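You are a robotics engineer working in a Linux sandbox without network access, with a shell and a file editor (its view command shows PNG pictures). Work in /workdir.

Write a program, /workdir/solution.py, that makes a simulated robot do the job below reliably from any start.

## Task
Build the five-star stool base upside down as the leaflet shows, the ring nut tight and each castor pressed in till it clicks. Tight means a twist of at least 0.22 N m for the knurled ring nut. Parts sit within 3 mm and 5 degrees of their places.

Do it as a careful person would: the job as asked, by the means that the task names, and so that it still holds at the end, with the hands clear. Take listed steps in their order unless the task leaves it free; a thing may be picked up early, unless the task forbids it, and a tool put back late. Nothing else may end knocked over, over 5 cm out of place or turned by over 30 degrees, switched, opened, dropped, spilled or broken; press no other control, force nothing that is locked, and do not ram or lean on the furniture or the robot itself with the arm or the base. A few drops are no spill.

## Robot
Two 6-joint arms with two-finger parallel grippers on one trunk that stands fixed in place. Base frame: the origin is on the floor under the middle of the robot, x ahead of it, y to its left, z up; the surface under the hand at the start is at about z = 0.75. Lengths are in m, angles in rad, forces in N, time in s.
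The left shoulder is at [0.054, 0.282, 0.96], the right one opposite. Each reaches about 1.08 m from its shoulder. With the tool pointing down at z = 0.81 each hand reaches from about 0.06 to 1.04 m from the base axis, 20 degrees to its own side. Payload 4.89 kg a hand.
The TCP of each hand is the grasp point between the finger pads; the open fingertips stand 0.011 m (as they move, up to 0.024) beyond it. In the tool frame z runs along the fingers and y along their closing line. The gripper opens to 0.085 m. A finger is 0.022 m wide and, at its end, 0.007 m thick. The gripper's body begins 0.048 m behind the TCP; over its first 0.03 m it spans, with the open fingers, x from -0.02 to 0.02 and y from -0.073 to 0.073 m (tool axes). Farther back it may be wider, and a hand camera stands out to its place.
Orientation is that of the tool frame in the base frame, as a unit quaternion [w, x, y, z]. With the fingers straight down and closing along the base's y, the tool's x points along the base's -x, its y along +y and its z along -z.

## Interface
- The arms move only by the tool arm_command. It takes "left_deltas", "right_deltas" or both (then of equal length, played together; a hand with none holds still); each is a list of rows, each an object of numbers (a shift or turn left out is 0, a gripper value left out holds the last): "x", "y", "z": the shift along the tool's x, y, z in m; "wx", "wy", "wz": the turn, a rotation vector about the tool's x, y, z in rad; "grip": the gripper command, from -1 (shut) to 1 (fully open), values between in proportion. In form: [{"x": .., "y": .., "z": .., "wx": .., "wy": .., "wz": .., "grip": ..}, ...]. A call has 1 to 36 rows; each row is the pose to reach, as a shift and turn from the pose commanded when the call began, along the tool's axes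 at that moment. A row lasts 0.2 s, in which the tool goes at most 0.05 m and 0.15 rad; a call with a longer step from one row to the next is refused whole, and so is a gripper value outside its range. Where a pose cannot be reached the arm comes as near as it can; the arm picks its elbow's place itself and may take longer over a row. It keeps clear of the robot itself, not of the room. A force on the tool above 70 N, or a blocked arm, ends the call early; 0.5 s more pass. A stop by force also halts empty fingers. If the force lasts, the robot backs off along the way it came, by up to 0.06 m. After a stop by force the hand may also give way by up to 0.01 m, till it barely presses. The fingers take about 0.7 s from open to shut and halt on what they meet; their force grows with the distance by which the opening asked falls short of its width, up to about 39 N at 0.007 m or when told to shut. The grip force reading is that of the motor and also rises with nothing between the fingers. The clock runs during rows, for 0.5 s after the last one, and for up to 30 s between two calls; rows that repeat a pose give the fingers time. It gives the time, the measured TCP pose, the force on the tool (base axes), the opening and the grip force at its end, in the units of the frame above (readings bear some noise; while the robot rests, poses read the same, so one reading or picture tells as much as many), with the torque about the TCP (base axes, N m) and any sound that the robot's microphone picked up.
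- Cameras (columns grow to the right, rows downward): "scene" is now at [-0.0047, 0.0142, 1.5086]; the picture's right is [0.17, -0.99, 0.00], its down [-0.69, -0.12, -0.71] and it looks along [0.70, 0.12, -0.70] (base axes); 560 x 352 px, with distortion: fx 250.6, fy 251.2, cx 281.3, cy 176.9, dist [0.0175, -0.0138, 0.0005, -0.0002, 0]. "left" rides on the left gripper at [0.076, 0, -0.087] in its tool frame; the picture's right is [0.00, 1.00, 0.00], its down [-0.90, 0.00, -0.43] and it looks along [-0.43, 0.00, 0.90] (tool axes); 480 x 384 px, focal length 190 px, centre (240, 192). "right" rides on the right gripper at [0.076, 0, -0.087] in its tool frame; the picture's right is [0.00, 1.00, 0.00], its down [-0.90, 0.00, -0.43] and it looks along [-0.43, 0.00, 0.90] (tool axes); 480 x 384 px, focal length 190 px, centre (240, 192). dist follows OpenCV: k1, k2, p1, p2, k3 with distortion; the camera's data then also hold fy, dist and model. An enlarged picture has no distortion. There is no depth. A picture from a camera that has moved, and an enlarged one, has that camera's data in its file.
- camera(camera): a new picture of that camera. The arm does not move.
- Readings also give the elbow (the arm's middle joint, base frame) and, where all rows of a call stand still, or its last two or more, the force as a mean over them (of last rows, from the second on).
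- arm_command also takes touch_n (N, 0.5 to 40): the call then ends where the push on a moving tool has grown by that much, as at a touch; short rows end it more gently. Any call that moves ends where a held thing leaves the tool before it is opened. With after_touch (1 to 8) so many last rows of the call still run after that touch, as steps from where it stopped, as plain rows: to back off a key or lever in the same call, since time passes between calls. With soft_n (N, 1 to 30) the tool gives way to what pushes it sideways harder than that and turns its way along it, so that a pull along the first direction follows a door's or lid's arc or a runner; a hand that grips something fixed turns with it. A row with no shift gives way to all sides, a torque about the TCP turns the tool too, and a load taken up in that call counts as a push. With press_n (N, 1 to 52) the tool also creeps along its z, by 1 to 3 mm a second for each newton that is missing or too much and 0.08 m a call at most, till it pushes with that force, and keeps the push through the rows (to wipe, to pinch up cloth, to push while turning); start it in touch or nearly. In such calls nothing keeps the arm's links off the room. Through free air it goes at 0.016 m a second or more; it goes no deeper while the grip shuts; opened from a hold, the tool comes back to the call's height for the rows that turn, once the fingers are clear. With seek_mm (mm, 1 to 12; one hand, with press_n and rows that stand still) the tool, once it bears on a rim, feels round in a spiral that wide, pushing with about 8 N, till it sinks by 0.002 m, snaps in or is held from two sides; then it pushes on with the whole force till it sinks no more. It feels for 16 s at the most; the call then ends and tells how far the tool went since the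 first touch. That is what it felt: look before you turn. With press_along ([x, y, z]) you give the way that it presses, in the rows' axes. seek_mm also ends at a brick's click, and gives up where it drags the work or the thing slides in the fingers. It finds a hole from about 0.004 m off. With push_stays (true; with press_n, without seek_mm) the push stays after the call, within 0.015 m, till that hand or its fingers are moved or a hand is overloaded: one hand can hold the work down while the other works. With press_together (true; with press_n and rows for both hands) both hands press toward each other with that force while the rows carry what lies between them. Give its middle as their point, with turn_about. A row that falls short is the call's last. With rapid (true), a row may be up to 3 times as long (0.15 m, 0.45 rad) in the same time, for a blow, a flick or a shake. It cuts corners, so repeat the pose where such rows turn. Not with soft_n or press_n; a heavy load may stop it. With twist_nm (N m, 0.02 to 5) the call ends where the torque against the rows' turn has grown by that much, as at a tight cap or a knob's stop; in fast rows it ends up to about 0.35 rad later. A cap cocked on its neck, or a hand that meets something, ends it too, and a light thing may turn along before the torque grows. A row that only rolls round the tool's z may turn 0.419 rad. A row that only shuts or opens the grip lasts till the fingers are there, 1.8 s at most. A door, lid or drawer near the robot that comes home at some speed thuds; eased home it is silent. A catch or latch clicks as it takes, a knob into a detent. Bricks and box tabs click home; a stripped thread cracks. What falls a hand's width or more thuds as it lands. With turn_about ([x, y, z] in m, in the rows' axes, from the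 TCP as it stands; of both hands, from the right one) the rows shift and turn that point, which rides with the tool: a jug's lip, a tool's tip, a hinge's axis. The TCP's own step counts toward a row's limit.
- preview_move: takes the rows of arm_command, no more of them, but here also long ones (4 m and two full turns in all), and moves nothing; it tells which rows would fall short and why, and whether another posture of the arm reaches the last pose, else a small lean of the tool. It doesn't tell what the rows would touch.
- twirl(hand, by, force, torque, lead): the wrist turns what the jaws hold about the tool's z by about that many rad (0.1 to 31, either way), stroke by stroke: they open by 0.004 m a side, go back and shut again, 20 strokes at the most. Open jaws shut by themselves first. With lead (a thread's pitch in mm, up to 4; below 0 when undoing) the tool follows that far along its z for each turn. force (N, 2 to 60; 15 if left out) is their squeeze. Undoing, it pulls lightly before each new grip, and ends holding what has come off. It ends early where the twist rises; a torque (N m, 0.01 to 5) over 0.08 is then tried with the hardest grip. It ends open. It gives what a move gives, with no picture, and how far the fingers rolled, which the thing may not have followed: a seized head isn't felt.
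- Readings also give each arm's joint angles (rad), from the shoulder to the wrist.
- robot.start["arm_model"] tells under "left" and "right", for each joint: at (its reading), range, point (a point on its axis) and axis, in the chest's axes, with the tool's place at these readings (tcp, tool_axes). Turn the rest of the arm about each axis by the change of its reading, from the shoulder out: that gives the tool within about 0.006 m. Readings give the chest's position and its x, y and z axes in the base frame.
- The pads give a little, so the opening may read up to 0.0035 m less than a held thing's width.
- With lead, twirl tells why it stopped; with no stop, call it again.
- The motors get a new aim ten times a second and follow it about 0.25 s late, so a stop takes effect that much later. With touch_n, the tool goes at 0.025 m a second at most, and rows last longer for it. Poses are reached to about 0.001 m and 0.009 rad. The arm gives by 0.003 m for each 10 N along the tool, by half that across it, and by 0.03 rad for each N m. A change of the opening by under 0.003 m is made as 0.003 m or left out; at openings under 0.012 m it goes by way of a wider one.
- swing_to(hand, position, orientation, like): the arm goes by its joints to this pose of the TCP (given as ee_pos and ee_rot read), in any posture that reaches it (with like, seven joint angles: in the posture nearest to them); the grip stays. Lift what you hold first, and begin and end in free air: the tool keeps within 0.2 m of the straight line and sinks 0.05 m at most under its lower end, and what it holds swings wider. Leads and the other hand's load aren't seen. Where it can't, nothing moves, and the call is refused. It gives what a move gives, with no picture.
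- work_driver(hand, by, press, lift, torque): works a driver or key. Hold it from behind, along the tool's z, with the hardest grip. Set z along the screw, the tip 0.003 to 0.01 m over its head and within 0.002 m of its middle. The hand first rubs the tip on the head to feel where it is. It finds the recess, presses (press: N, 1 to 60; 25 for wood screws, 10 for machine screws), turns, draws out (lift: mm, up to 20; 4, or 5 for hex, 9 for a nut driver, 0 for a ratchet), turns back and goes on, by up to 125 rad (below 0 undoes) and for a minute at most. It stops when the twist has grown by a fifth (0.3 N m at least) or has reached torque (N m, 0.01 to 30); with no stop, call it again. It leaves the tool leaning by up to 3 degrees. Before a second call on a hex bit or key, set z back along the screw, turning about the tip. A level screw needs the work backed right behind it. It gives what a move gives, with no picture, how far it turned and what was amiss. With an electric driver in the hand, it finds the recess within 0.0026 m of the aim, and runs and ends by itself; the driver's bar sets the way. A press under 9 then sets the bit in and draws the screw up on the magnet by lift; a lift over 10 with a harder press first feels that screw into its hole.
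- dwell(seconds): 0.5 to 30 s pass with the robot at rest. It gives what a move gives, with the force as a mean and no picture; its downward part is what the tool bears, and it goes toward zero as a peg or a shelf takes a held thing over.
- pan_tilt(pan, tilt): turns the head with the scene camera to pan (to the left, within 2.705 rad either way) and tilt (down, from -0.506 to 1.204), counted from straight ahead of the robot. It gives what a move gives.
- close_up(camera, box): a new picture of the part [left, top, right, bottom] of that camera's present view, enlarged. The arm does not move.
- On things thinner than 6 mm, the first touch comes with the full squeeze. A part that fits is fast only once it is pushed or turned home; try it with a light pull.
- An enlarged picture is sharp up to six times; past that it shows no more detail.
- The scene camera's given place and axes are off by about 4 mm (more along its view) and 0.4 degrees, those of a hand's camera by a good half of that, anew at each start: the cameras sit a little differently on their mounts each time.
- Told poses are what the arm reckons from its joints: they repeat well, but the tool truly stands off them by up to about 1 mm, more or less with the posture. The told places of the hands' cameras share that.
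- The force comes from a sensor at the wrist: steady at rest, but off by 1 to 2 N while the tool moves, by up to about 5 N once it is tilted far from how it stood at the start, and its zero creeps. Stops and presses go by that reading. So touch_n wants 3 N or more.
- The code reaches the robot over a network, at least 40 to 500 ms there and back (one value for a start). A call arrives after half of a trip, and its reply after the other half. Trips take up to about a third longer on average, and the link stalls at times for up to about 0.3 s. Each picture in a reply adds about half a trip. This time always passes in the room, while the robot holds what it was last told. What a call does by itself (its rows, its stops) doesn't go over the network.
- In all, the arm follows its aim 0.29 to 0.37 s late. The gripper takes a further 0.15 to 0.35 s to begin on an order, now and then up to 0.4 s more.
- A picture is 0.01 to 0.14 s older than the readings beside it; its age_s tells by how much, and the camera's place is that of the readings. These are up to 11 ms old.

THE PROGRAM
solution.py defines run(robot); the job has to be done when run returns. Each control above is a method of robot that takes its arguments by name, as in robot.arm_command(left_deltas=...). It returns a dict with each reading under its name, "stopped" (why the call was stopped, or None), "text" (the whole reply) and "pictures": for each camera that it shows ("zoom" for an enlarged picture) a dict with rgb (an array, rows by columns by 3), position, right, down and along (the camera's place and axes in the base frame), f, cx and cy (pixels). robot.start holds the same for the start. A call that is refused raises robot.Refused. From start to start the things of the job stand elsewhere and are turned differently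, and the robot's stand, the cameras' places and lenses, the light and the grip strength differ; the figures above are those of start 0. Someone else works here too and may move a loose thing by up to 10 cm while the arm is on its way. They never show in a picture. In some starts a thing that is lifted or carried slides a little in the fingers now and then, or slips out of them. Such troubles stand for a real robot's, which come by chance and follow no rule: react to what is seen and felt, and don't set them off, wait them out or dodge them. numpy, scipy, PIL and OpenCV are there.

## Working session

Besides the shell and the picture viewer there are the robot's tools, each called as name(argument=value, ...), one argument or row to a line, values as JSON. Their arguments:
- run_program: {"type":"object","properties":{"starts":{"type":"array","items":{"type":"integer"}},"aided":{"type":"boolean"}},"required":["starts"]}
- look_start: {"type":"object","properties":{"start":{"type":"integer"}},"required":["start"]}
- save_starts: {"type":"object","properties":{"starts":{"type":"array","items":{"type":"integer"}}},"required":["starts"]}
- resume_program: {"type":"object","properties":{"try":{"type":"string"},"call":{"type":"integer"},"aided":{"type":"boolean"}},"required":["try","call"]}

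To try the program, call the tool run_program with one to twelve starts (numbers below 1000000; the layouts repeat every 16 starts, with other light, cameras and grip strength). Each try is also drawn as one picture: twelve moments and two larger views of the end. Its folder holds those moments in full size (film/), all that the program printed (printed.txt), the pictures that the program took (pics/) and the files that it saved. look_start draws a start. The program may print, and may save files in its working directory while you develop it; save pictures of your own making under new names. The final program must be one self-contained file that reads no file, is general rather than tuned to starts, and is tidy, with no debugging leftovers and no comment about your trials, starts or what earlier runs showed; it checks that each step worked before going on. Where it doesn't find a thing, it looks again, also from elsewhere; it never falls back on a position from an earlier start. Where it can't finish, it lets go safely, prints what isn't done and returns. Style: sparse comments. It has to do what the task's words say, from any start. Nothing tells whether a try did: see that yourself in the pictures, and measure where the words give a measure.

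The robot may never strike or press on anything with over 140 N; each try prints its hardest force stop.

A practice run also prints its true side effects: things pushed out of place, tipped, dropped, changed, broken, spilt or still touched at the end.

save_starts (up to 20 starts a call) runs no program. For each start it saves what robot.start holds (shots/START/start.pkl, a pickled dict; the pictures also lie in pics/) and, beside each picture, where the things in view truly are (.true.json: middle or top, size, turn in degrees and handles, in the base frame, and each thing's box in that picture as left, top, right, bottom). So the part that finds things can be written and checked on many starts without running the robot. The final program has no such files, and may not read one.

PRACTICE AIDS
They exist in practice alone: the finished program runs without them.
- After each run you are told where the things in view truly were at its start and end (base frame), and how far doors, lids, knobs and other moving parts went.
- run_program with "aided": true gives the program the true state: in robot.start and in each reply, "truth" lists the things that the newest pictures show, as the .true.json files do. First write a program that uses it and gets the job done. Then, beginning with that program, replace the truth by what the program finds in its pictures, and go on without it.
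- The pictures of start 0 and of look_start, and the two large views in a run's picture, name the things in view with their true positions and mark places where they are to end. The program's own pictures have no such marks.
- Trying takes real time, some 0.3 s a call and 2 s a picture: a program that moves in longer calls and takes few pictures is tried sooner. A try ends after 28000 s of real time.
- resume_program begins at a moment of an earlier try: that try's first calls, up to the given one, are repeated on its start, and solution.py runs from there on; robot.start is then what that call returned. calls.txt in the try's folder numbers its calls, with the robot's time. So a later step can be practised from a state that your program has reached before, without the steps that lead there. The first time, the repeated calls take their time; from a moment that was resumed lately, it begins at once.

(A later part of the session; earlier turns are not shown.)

View /workdir/pics/a.png

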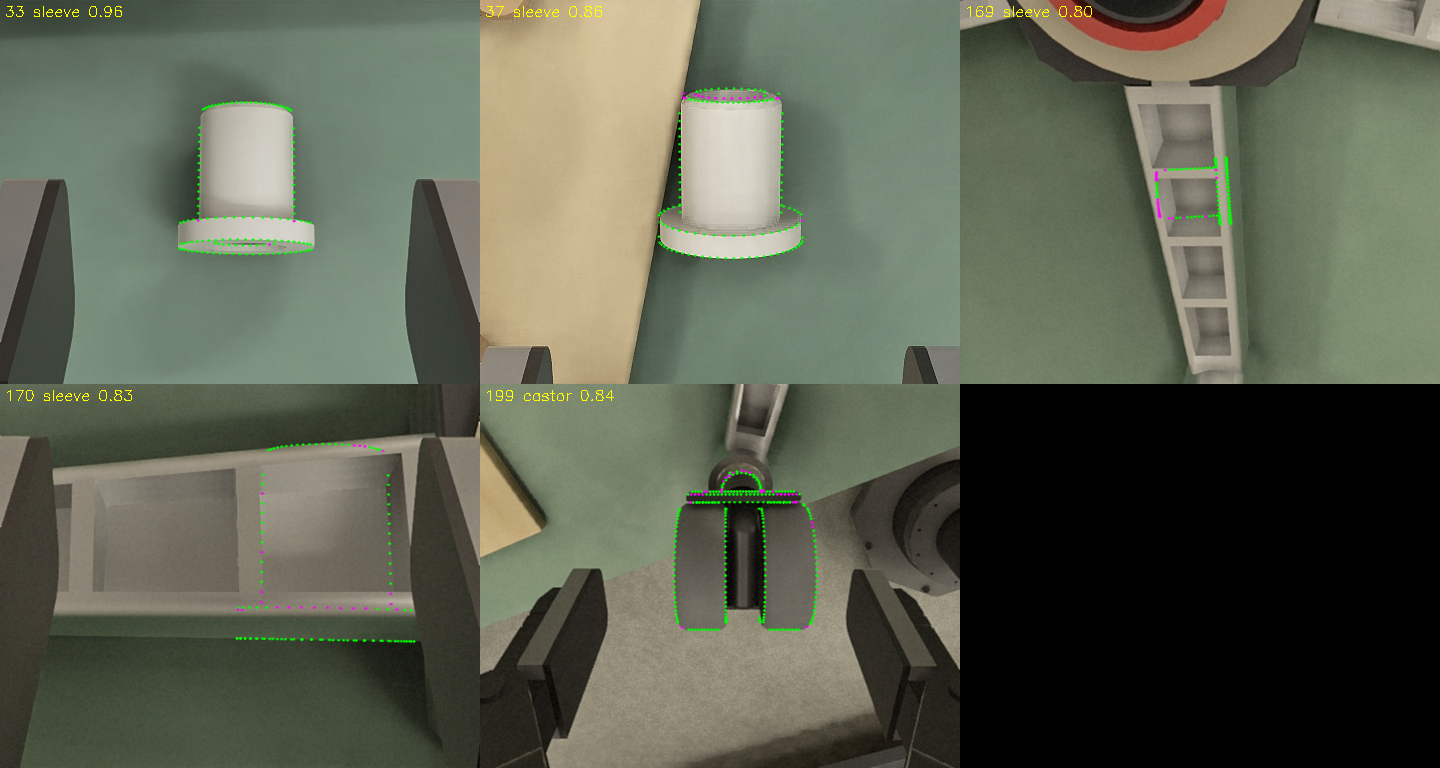

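run_program(
  starts=[32,24,59],
  aided=true,
)

```text
start 32: the program ran to its end; ended at 623 s after 379 calls; force stops 0; side effects: none; picture: runs/023_start32/film.png
truly, at the start (base frame, m): slotted hub middle [0.823, 0.167, 0.783], turned -49.0 degrees; aluminium leg middle [0.607, 0.525, 0.777], turned -90.0 degrees; nylon sleeve middle [0.58, -0.252, 0.771], turned -141.0 degrees; aluminium leg middle [0.663, 0.525, 0.777], turned -90.0 degrees; nylon sleeve middle [0.763, -0.091, 0.771], turned -55.0 degrees; aluminium leg middle [0.719, 0.525, 0.777], turned -90.0 degrees; nylon sleeve middle [0.715, -0.09, 0.771], turned -56.0 degrees; aluminium leg middle [0.775, 0.525, 0.777], turned -90.0 degrees; nylon sleeve middle [0.796, -0.011, 0.762], turned 110.0 degrees; aluminium leg middle [0.831, 0.525, 0.777], turned -90.0 degrees; nylon sleeve middle [0.897, -0.112, 0.771], turned -69.0 degrees; retaining plate middle [0.922, 0.57, 0.767], turned -90.0 degrees; push-in castor middle [0.591, -0.164, 0.785], turned 168.0 degrees; push-in castor middle [0.668, -0.158, 0.803], turned -91.0 degrees; push-in castor middle [0.82, -0.256, 0.783], turned -62.0 degrees; push-in castor middle [1.004, -0.111, 0.774], turned 104.0 degrees
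truly, at the end (base frame, m): slotted hub middle [0.723, 0.183, 0.783], turned -58.0 degrees; aluminium leg middle [0.761, 0.293, 0.768], turned 71.0 degrees; nylon sleeve middle [0.58, -0.252, 0.771], turned -141.0 degrees; aluminium leg middle [0.626, 0.255, 0.768], turned 143.0 degrees; nylon sleeve middle [0.763, -0.091, 0.771], turned -55.0 degrees; aluminium leg middle [0.839, 0.177, 0.768], turned -1.0 degrees; nylon sleeve middle [0.715, -0.09, 0.771], turned -56.0 degrees; aluminium leg middle [0.752, 0.066, 0.768], turned -73.0 degrees; nylon sleeve middle [0.639, 0.342, 0.762], turned 139.0 degrees; aluminium leg middle [0.621, 0.115, 0.768], turned -145.0 degrees; nylon sleeve middle [0.897, -0.112, 0.771], turned -69.0 degrees; retaining plate middle [0.72, 0.182, 0.794], turned -124.0 degrees; push-in castor middle [0.591, -0.164, 0.785], turned 168.0 degrees; push-in castor middle [0.668, -0.158, 0.803], turned -91.0 degrees; push-in castor middle [0.82, -0.256, 0.783], turned -62.0 degrees; push-in castor middle [1.004, -0.111, 0.774], turned 104.0 degrees
Trying again: a leg slipped out of the fingers.

start 24: the program ran to its end; ended at 678 s after 344 calls; force stops 0; side effects: none; picture: runs/023_start24/film.png
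truly, at the start (base frame, m): slotted hub middle [0.76, 0.262, 0.783], turned 96.0 degrees; aluminium leg middle [0.632, 0.628, 0.777], turned -90.0 degrees; nylon sleeve middle [0.554, 0.023, 0.76], turned -105.0 degrees; aluminium leg middle [0.688, 0.628, 0.777], turned -90.0 degrees; nylon sleeve middle [0.649, 0.052, 0.762], turned 20.0 degrees; aluminium leg middle [0.744, 0.628, 0.777], turned -90.0 degrees; nylon sleeve middle [0.722, 0.0, 0.771], turned -82.0 degrees; aluminium leg middle [0.8, 0.629, 0.777], turned -90.0 degrees; nylon sleeve middle [0.85, 0.099, 0.762], turned -14.0 degrees; aluminium leg middle [0.856, 0.629, 0.777], turned -90.0 degrees; nylon sleeve middle [0.89, 0.03, 0.771], turned 171.0 degrees; retaining plate middle [1.011, 0.683, 0.765], turned 100.0 degrees; push-in castor middle [0.549, -0.072, 0.778], turned -11.0 degrees; push-in castor middle [0.639, -0.043, 0.783], turned 8.0 degrees; push-in castor middle [0.723, -0.139, 0.783], turned 25.0 degrees; push-in castor middle [0.819, -0.063, 0.803], turned -90.0 degrees
truly, at the end (base frame, m): slotted hub middle [0.732, 0.284, 0.783], turned 79.0 degrees; aluminium leg middle [0.756, 0.165, 0.768], turned -80.0 degrees; nylon sleeve middle [0.554, 0.023, 0.76], turned -105.0 degrees; aluminium leg middle [0.652, 0.367, 0.768], turned 136.0 degrees; nylon sleeve middle [0.649, 0.052, 0.762], turned 20.0 degrees; aluminium leg middle [0.79, 0.39, 0.768], turned 64.0 degrees; nylon sleeve middle [0.722, 0.0, 0.771], turned -82.0 degrees; aluminium leg middle [0.854, 0.265, 0.768], turned -8.0 degrees; nylon sleeve middle [0.85, 0.099, 0.762], turned -14.0 degrees; aluminium leg middle [0.63, 0.228, 0.768], turned -152.0 degrees; nylon sleeve middle [0.89, 0.03, 0.771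], turned 171.0 degrees; retaining plate middle [0.736, 0.283, 0.794], turned 34.0 degrees; push-in castor middle [0.549, -0.072, 0.778], turned -11.0 degrees; push-in castor middle [0.639, -0.043, 0.783], turned 8.0 degrees; push-in castor middle [0.723, -0.139, 0.783], turned 25.0 degrees; push-in castor middle [0.819, -0.063, 0.803], turned -90.0 degrees
Trying again: the hub is not where it was.

start 59: the program ran to its end; ended at 580 s after 293 calls; force stops 0; side effects: none; picture: runs/023_start59/film.png
truly, at the start (base frame, m): slotted hub middle [0.744, 0.207, 0.783], turned 170.0 degrees; aluminium leg middle [0.62, 0.579, 0.777], turned -91.0 degrees; nylon sleeve middle [0.585, -0.029, 0.771], turned 6.0 degrees; aluminium leg middle [0.676, 0.578, 0.777], turned -91.0 degrees; nylon sleeve middle [0.619, -0.145, 0.771], turned -136.0 degrees; aluminium leg middle [0.731, 0.576, 0.777], turned -91.0 degrees; nylon sleeve middle [0.736, -0.071, 0.771], turned 117.0 degrees; aluminium leg middle [0.787, 0.575, 0.777], turned -91.0 degrees; nylon sleeve middle [0.788, -0.054, 0.771], turned 113.0 degrees; aluminium leg middle [0.843, 0.574, 0.777], turned -91.0 degrees; nylon sleeve middle [0.952, 0.014, 0.762], turned -166.0 degrees; retaining plate middle [0.936, 0.617, 0.767], turned -91.0 degrees; push-in castor middle [0.603, -0.237, 0.781], turned 59.0 degrees; push-in castor middle [0.68, -0.112, 0.803], turned -90.0 degrees; push-in castor middle [0.68, -0.185, 0.783], turned 88.0 degrees; push-in castor middle [0.82, -0.112, 0.803], turned -90.0 degrees
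truly, at the end (base frame, m): slotted hub middle [0.729, 0.224, 0.783], turned 157.0 degrees; aluminium leg middle [0.639, 0.305, 0.768], turned 140.0 degrees; nylon sleeve middle [0.585, -0.029, 0.771], turned 6.0 degrees; aluminium leg middle [0.775, 0.339, 0.768], turned 68.0 degrees; nylon sleeve middle [0.619, -0.145, 0.771], turned -136.0 degrees; aluminium leg middle [0.762, 0.113, 0.768], turned -74.0 degrees; nylon sleeve middle [0.736, -0.071, 0.771], turned 117.0 degrees; aluminium leg middle [0.85, 0.22, 0.768], turned -4.0 degrees; nylon sleeve middle [0.788, -0.054, 0.771], turned 113.0 degrees; aluminium leg middle [0.63, 0.165, 0.768], turned -148.0 degrees; nylon sleeve middle [0.952, 0.014, 0.762], turned -166.0 degrees; retaining plate middle [0.731, 0.227, 0.794], turned -126.0 degrees; push-in castor middle [0.603, -0.237, 0.781], turned 59.0 degrees; push-in castor middle [0.68, -0.112, 0.803], turned -90.0 degrees; push-in castor middle [0.68, -0.185, 0.783], turned 88.0 degrees; push-in castor middle [0.82, -0.112, 0.803], turned -90.0 degrees
```

```bash
cd /workdir && for d in runs/023*; do echo == $d; grep "twist\|truth\|forked\|torque grew\|limit\|name" $d/log.txt | cut -d']' -f2- | sed 's/  */ /g' | cut -c1-175; done
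```

```text
== runs/023_start24
 STOP arm_command stopped in row 16 (left hand): the torque grew by the amount asked; the commanded pose is now the measured one
 truth [('slotted h', 89.0, [0.75, 0.816]), ('retaining', 44.0, [0.786, 0.802])]
 twist [ 0.01 0.04 0.02 -0.05 0.01] F [-0.44 0.08 0.24] 1.19 roll [-29.44] 822.5 R [0.3 0.2 0. ]
 twist [ 0.1 0.05 -0.06 -0.02 -0.03] F [-0.76 -0.38 0.1 ] 1.04 roll [-30.17] 822.3 R [0.1 0.3 0. ]
 twist [0.08 0.11 0.04 0.05 0. ] F [-1.72 -1.6 -0.1 ] 0.8 roll [-31.24] 822.3 R [0.2 0.3 0. ]
 twist [ 0.12 0.14 0.17 0.07 -0.05] F [-0.92 -0.58 0.08] 1.55 roll [-33.19] 822.1 R [ 0.1 0.2 -0.2]
 truth [('slotted h', 85.0, [0.75, 0.816]), ('retaining', 40.0, [0.786, 0.802])]
 twist [0.19 0.21 0.23 0.21 0.19] F [-0.16 -0.4 -0.28] 0.3 roll [-33.4] 822.1 R [0. 0.4 0.1]
 twist [0.2 0.16 0.14 0.08 0.13] F [-1.12 -0.08 -0.46] 0.47 roll [-34.98] 822.1 R [0.2 0.2 0. ]
 twist [0.26 0.26 0.16 0.08 0.09] F [-0.42 0.04 -1.06] 0.4 roll [-36.08] 822.0 R [0.1 0.4 0.3]
 twist [0.19 0.25 0.2 0.17 0.14] F [-0.1 -0.2 -1.14] 0.41 roll [-37.63] 822.1 R [0.2 0.3 0.1]
 truth [('slotted h', 82.0, [0.75, 0.816]), ('retaining', 37.0, [0.786, 0.802])]
 forked 25.7 [-0.7 -1. 3.1] [ 0.47 -0.27 14.71]
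 twist [0.37 0.45 0.53 0.3 0.28] F [ 1.32 -0.66 -0.5 ] 1.72 roll [-37.43] 822.0 R [-0.6 -1.1 3.1]
 twist [0.79 0.49 0.38 0.39 0.56] F [ 1.12 -0.66 -0.26] 1.03 roll [-38.7] 822.1 R [-0.7 -1.2 3.2]
 twist [0.65 0.71 0.71 0.59 0.68] F [ 3.52 0.32 -0.46] 0.31 roll [-39.54] 822.1 R [-0.9 -1. 3.1]
 twist [0.83 0.8 0.72 0.78 0.75] F [ 4.08 0.34 -0.64] 0.37 roll [-39.87] 822.1 R [-0.9 -0.8 3.2]
 truth [('slotted h', 81.0, [0.75, 0.816]), ('retaining', 36.0, [0.786, 0.802])]
 truth [('slotted h', 81.0, [0.75, 0.816]), ('retaining', 36.0, [0.786, 0.802])]
 truth [('slotted h', 79.0, [0.75, 0.816]), ('retaining', 34.0, [0.786, 0.802])]
== runs/023_start32
 STOP arm_command stopped in row 16 (left hand): the torque grew by the amount asked; the commanded pose is now the measured one
 truth [('slotted h', -55.0, [0.75, 0.816]), ('retaining', -120.0, [0.786, 0.802])]
 twist [ 0.07 -0.06 -0.03 0.05 -0.06] F [-0.82 -0.6 1.3 ] 0.81 roll [-29.41] 823.4 R [0.3 0.2 0.4]
 twist [-0.05 0. 0.01 0.02 -0.03] F [-0.14 -0.06 0.96] 0.99 roll [-30.93] 823.1 R [0.1 0. 0.6]
 twist [-0.02 0. -0.04 -0.05 -0.02] F [-1.06 0.32 1.32] 0.74 roll [-31.95] 822.9 R [0.1 0.2 0.6]
 twist [ 0.03 -0.07 0.02 0.01 -0.01] F [-1.08 0.26 0.3 ] 0.53 roll [-33.21] 822.8 R [0.2 0.3 0.4]
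 truth [('slotted h', -55.0, [0.75, 0.816]), ('retaining', -120.0, [0.786, 0.802])]
 twist [0.02 0.01 0.02 0.03 0.01] F [-0.48 -0.32 -1.92] 0.28 roll [-34.32] 822.8 R [0.2 0.2 0.6]
 twist [0.05 0.05 0.05 0.05 0.05] F [-0.04 -0.44 -2.2 ] 0.33 roll [-35.57] 822.9 R [0.2 0.2 0.4]
 twist [0.1 0.13 0.06 0.04 0.03] F [-0.62 -0.72 -2.02] 0.33 roll [-37.05] 822.9 R [0.2 0.5 0.7]
 twist [0.14 0.13 0.1 0.11 0.08] F [-0.84 -0.84 -1.46] 0.22 roll [-37.98] 823.0 R [0.2 0. 0.5]
 truth [('slotted h', -57.0, [0.75, 0.816]), ('retaining', -122.0, [0.786, 0.802])]
 forked 25.6 [-1.9 0.9 -0.1] [ 0.18 -0.03 -0.19]
 twist [0.45 0.43 0.41 0.39 0.39] F [ 1.68 1.36 -1.94] 0.19 roll [-38.48] 823.1 R [-2.3 1.2 -0.1]
 twist [0.49 0.43 0.46 0.42 0.4 ] F [ 2.64 1.28 -1.88] 0.2 roll [-39.11] 823.1 R [-2.9 1. 0.4]
 twist [0.57 0.53 0.51 0.49 0.47] F [ 2.66 1.06 -1.9 ] 0.41 roll [-40.35] 823.0 R [-3.1 0.8 0.2]
 twist [0.62 0.63 0.59 0.6 0.47] F [ 2.96 1.14 -1.64] 0.32 roll [-41.36] 823.0 R [-3.5 0.9 0.3]
 truth [('slotted h', -56.0, [0.75, 0.816]), ('retaining', -122.0, [0.786, 0.802])]
 twist [0.66 0.6 0.6 0.59 0.54] F [ 3.04 1.02 -1.94] 0.26 roll [-42.26] 823.1 R [-3.4 1. 0.7]
 twist [0.71 0.67 0.67 0.57 0.64] F [ 2.06 1.1 -0.24] 0.48 roll [-43.28] 823.1 R [-4. 0.6 0.3]
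 twist [0.82 0.78 0.73 0.7 0.66] F [ 2.66 1.36 -2.82] 0.39 roll [-44.69] 823.2 R [-4.3 0.9 0.4]
 twist [0.77 0.71 0.71 0.66 0.82] F [ 2.58 1.36 -1.16] 0.26 roll [-45.39] 823.2 R [-4.2 0.8 0.4]
 truth [('slotted h', -57.0, [0.75, 0.816]), ('retaining', -123.0, [0.786, 0.802])]
 twist [0.9 0.8 0.84 0.78 0.77] F [ 2.24 1.24 -0.86] 0.26 roll [-46.5] 823.2 R [-4.2 0.7 0.2]
 truth [('slotted h', -57.0, [0.75, 0.816]), ('retaining', -123.0, [0.786, 0.802])]
 truth [('slotted h', -58.0, [0.75, 0.816]), ('retaining', -124.0, [0.786, 0.802])]
== runs/023_start59
 STOP arm_command stopped in row 15 (left hand): the torque grew by the amount asked; the commanded pose is now the measured one
 truth [('slotted h', 161.0, [0.75, 0.816]), ('retaining', -122.0, [0.786, 0.802])]
 twist [ 0.07 -0.03 0.02 -0.04 -0.01] F [-0.2 -1.08 0.36] 0.72 roll [-26.82] 822.6 R [ 0.3 -0.4 -0.5]
 twist [ 0.09 0.01 0.04 -0.01 0.12] F [0.18 0.28 0.44] 0.71 roll [-27.51] 822.4 R [ 0.3 -0.3 -0.5]
 twist [ 0.08 0.04 -0.01 0.05 0.03] F [-1.22 -0.6 0.32] 0.75 roll [-28.75] 822.4 R [ 0.4 -0.3 -0.5]
 twist [0.2 0.13 0.16 0.15 0.16] F [-1. -0.28 -0.06] 0.26 roll [-29.51] 822.4 R [ 0.4 -0.1 -0.5]
 truth [('slotted h', 159.0, [0.75, 0.816]), ('retaining', -124.0, [0.786, 0.802])]
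 twist [0.3 0.3 0.29 0.26 0.19] F [-1.36 0.24 -0.26] 0.45 roll [-30.37] 822.4 R [ 0.4 -0.1 -0.5]
 twist [0.36 0.33 0.28 0.26 0.24] F [-1.12 0.08 -0.1 ] 0.34 roll [-32.33] 822.6 R [ 0.4 0. -0.6]
 twist [ 0.26 -0.06 -0.02 0.02 0.03] F [-1.18 -0.56 0.64] 1.13 roll [-33.94] 822.6 R [ 0.6 -0.2 -0.5]
 twist [0.23 0.24 0.24 0.28 0.22] F [-1.2 -0.58 0.48] 0.37 roll [-34.32] 822.6 R [ 0.5 -0.1 -0.5]
 truth [('slotted h', 156.0, [0.75, 0.816]), ('retaining', -127.0, [0.786, 0.802])]
 forked 25.6 [-5. -2.3 1.8] [-0.83 0. 11.05]
 twist [1. 0.72 0.6 0.87 0.66] F [2.76 2.56 0.06] 0.75 roll [-33.45] 822.4 R [-4.4 -2.3 1.5]
 twist [1.01 0.81 0.7 0.79 0.82] F [2.94 2.8 0. ] 0.92 roll [-34.67] 822.4 R [-4.4 -2.4 1.6]
 truth [('slotted h', 159.0, [0.75, 0.816]), ('retaining', -124.0, [0.786, 0.802])]
 truth [('slotted h', 157.0, [0.75, 0.816]), ('retaining', -126.0, [0.786, 0.802])]
```

```bash
cd /workdir && for d in runs/022* runs/021*; do echo -n "${d: -2} "; grep " mount " $d/log.txt | cut -d']' -f2- | sed 's/  */ /g; s/mount//' | xargs; done; echo; grep -B5 "SETBACK" runs/023_start24/log.txt | cut -c1-170; grep "cand . leg" runs/022_start32/log.txt | cut -c1-80 | head -22; sed -n '/^\[50[0-9] /,/^\[510 /p' runs/022_start45/log.txt | cut -c1-170
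```

```text
12 right [-2.38 1.3 -3.46] [-0. -0.16 0.06] 0.88 [ 730.19 -269.43 784.49] left [-0.78 -1.54 -0. ] [-0.09 0.06 0.05] 0.96 [789.24 134.12 749.97]
14 right [-1.75 0.63 -1.19] [-0.17 -0.07 0.01] 0.91 [581.17 -78.9 783.02] left [0.57 0.57 1.51] [-0.25 0.1 0.05] 0.97 [839.44 383.81 749.92]
15 right [-2.36 1.89 1.41] [-0.1 -0.06 -0.05] 0.91 [ 709.09 -144.29 784. ] left [3.02 1.49 2.86] [-0.06 -0.12 -0.11] 0.97 [744.86 220.91 750.14]
32 right [-1.82 -1.02 2.46] [0.22 0.07 0.1 ] 0.92 [ 596.78 -207.67 786.34] left [ 1.7 -1.89 -0.18] [-0.22 -0.03 -0.06] 0.98 [819.64 164.9 749.77]
45 right [-1.98 0.67 -1.34] [ 0.02 -0.15 -0.03] 0.84 [ 691.41 -106.53 816.9 ] left [ 0.94 -2.98 3.57] [ 0.03 0.02 -0.05] 0.95 [727.73 261.68 750.11]
t5 right [-0.94 0.84 -2.77] [-0.04 0.31 -0.02] 0.85 [ 609.69 -143.72 782.83] left [-0.26 -0.68 -1.28] [-0.07 -0. 0.12] 0.96 [793.23 172.57 750.25]
t7 right [-1.44 -1.88 1.68] [ 0.18 0.05 -0.01] 0.89 [ 658.63 -157.62 782.58] left [ 1.93 -1.09 1.51] [-0.28 0.05 0.01] 0.95 [842.14 176.62 750.98]
t9 right [-2.73 0.89 -3.48] [-0.04 0.01 -0.05] 0.84 [737.66 -91.1 783.59] left [ 1.77 -3.92 3.07] [ 0. 0.03 -0.02] 0.95 [754.7 278.73 749.57]
20 right [-3.2 1.27 -0.56] [ 0.01 -0.14 -0.09] 0.91 [ 675.35 -106.21 786.19] left [-0.01 -3.05 2.82] [-0.4 0.14 0.07] 0.96 [724.36 165.69 748.93]
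22 right [-2.86 2.89 2.09] [-0.08 0.22 0.07] 0.95 [ 605.61 -180.05 762.43] left [-0.25 -0.05 -2.03] [0.02 0.03 0.01] 0.96 [777.24 267.94 749.92]
24 right [-1.26 1.01 -1.36] [-0. -0.22 0.06] 0.91 [617.35 -2.68 783.53] left [ 1.04 0.1 -0.53] [-0.09 -0.02 -0. ] 0.96 [763.72 262.09 750.24]
49 right [-2.39 -1.03 1.15] [-0.02 -0.03 0.06] 0.92 [ 584.78 -161.06 783.91] left [-0.75 -1.54 1.69] [-0.25 0.05 0.12] 0.97 [808.63 277.09 749.9 ]
50 right [-2.84 -0.58 -1.8 ] [-0.07 -0.04 -0.04] 0.85 [ 762.1 -272.65 784.68] left [ 1.51 -0.9 -2.51] [-0.01 0.03 0.04] 0.96 [723. 111.47 748.94]
51 right [ 0.22 -1.85 1.07] [ 0.08 0.13 -0.19] 0.92 [593.77 -73.5 783.07] left [ 0.62 -2.34 -1.47] [ 0.04 -0.05 -0.13] 0.97 [778.74 232.5 749.62]
58 right [-0.07 0.47 -1.01] [ 0.1 0.14 -0.16] 0.9 [ 575.31 -104.72 783.31] left [1.09 0.1 1.17] [-0.14 -0.03 0. ] 0.97 [740.77 229.37 750.19]
59 right [-0.89 1.83 7.81] [-0.07 0.01 -0.08] 0.88 [ 637.04 -198.64 783.58] left [ 1.34 -1. 0.46] [-0.04 -0.04 -0.05] 0.96 [743.88 211.01 749.61]

[170 t331 c69]   see#67 retaining plate 0.97 moved [ 1.74  1.18 -3.24] [-0.2   0.24  0.03] at [1010.04  682.8   756.67] tilt 8.86
[170 t331 c69] carry retaining plate left cost 4.44 [1011.58  682.82  766.55] to seat [734.96 282.83 784.61] tilts 21.55 30.0
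[173 t338 c69]   grip 55.6 55.4 [ 0.6 -0.2 -0.2]
[176 t343 c70]   see#68 retaining plate 0.94 moved [ 0.29  0.31 -0.35] [0.06 0.52 0.  ] at [735.54 282.52 829.01] tilt 0.77
[176 t343 c70]   see#69 hub 0.55 moved [-1.71 -0.32 -0.  ] [-0.   0.   9.1] at [733.26 282.51 748.61] tilt 0.0
[176 t343 c70] SETBACK the hub is not where it was
[12 t7 c2]   cand 0 leg board [770. 525. 759.] 0 0.97
[50 t93 c25]   cand 0 leg board [771. 526. 759.] 0 0.96
[50 t93 c34]   cand 0 leg [718. 525. 790.] 0 0.87
[51 t93 c35]   cand 0 leg [608. 526. 788.] 5 0.85
[52 t93 c35]   cand 0 leg [830. 525. 789.] 2 0.85
[53 t93 c35]   cand 0 leg [663. 526. 789.] 0 0.83
[54 t93 c36]   cand 0 leg [664. 496. 787.] 16 0.53
[55 t93 c37]   cand 0 leg [830. 501. 787.] 5 0.5
[56 t93 c37]   cand 0 leg [609. 494. 788.] 11 0.47
[57 t93 c38]   cand 0 leg [700. 441. 787.] 2 0.46
[58 t93 c39]   cand 0 leg [737. 437. 787.] 2 0.46
[59 t93 c39]   cand 0 leg [608. 501. 787.] 6 0.44
[73 t93 c88]   cand 1 leg [ 520. -518.  776.] 95 0.8
[74 t93 c88]   cand 1 leg [ 528. -507.  765.] 85 0.78
[75 t93 c89]   cand 1 leg [ 526. -455.  764.] 86 0.69
[76 t93 c89]   cand 1 leg [788. 515. 794.] 133 0.6
[77 t93 c90]   cand 1 leg [791. 507. 773.] 87 0.55
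[78 t93 c90]   cand 1 leg [774. 437. 820.] 89 0.54
[189 t333 c106]   cand 0 leg [778. 524. 788.] 2 0.67
[502 t934 c149]   grip 55.1 55.17 [ 1.   2.4 -2.3]
[505 t940 c150]   see#195 castor 0.79 moved [0.64 0.64 0.17] [ 0.71  0.3  -0.64] at [583.79 338.86 804.02] tilt 0.83
[505 t940 c151]   see#196 sleeve 0.83 moved [-1.82  1.98  0.09] [ 0. -0. -0.] at [579.18 339.24 763.15] tilt 0.0
[505 t940 c151]   off [ 4.62 -0.38 36.47] [-0.71 -0.43  0.  ]
[507 t943 c152]   see#197 castor 0.82 moved [ 0.05 -0.14 -0.09] [-0.1   0.06 -0.1 ] at [579.13 339.3  791.06] tilt 0.27
[507 t943 c153]   see#198 sleeve 0.65 moved [-0.   -0.07 -0.06] [ 0.  0. -0.] at [579.18 339.17 763.09] tilt 0.0
[507 t943 c153]   off [-0.05  0.13 23.56] [-0.18 -0.2  -0.  ]
[509 t948 c153]   enter [ 0.37 -0.18 12.82] [-2.5  1.7  0.8] 1.3
[510 t950 c153]    STOP arm_command stopped in row 1 (left hand): TOUCH
```

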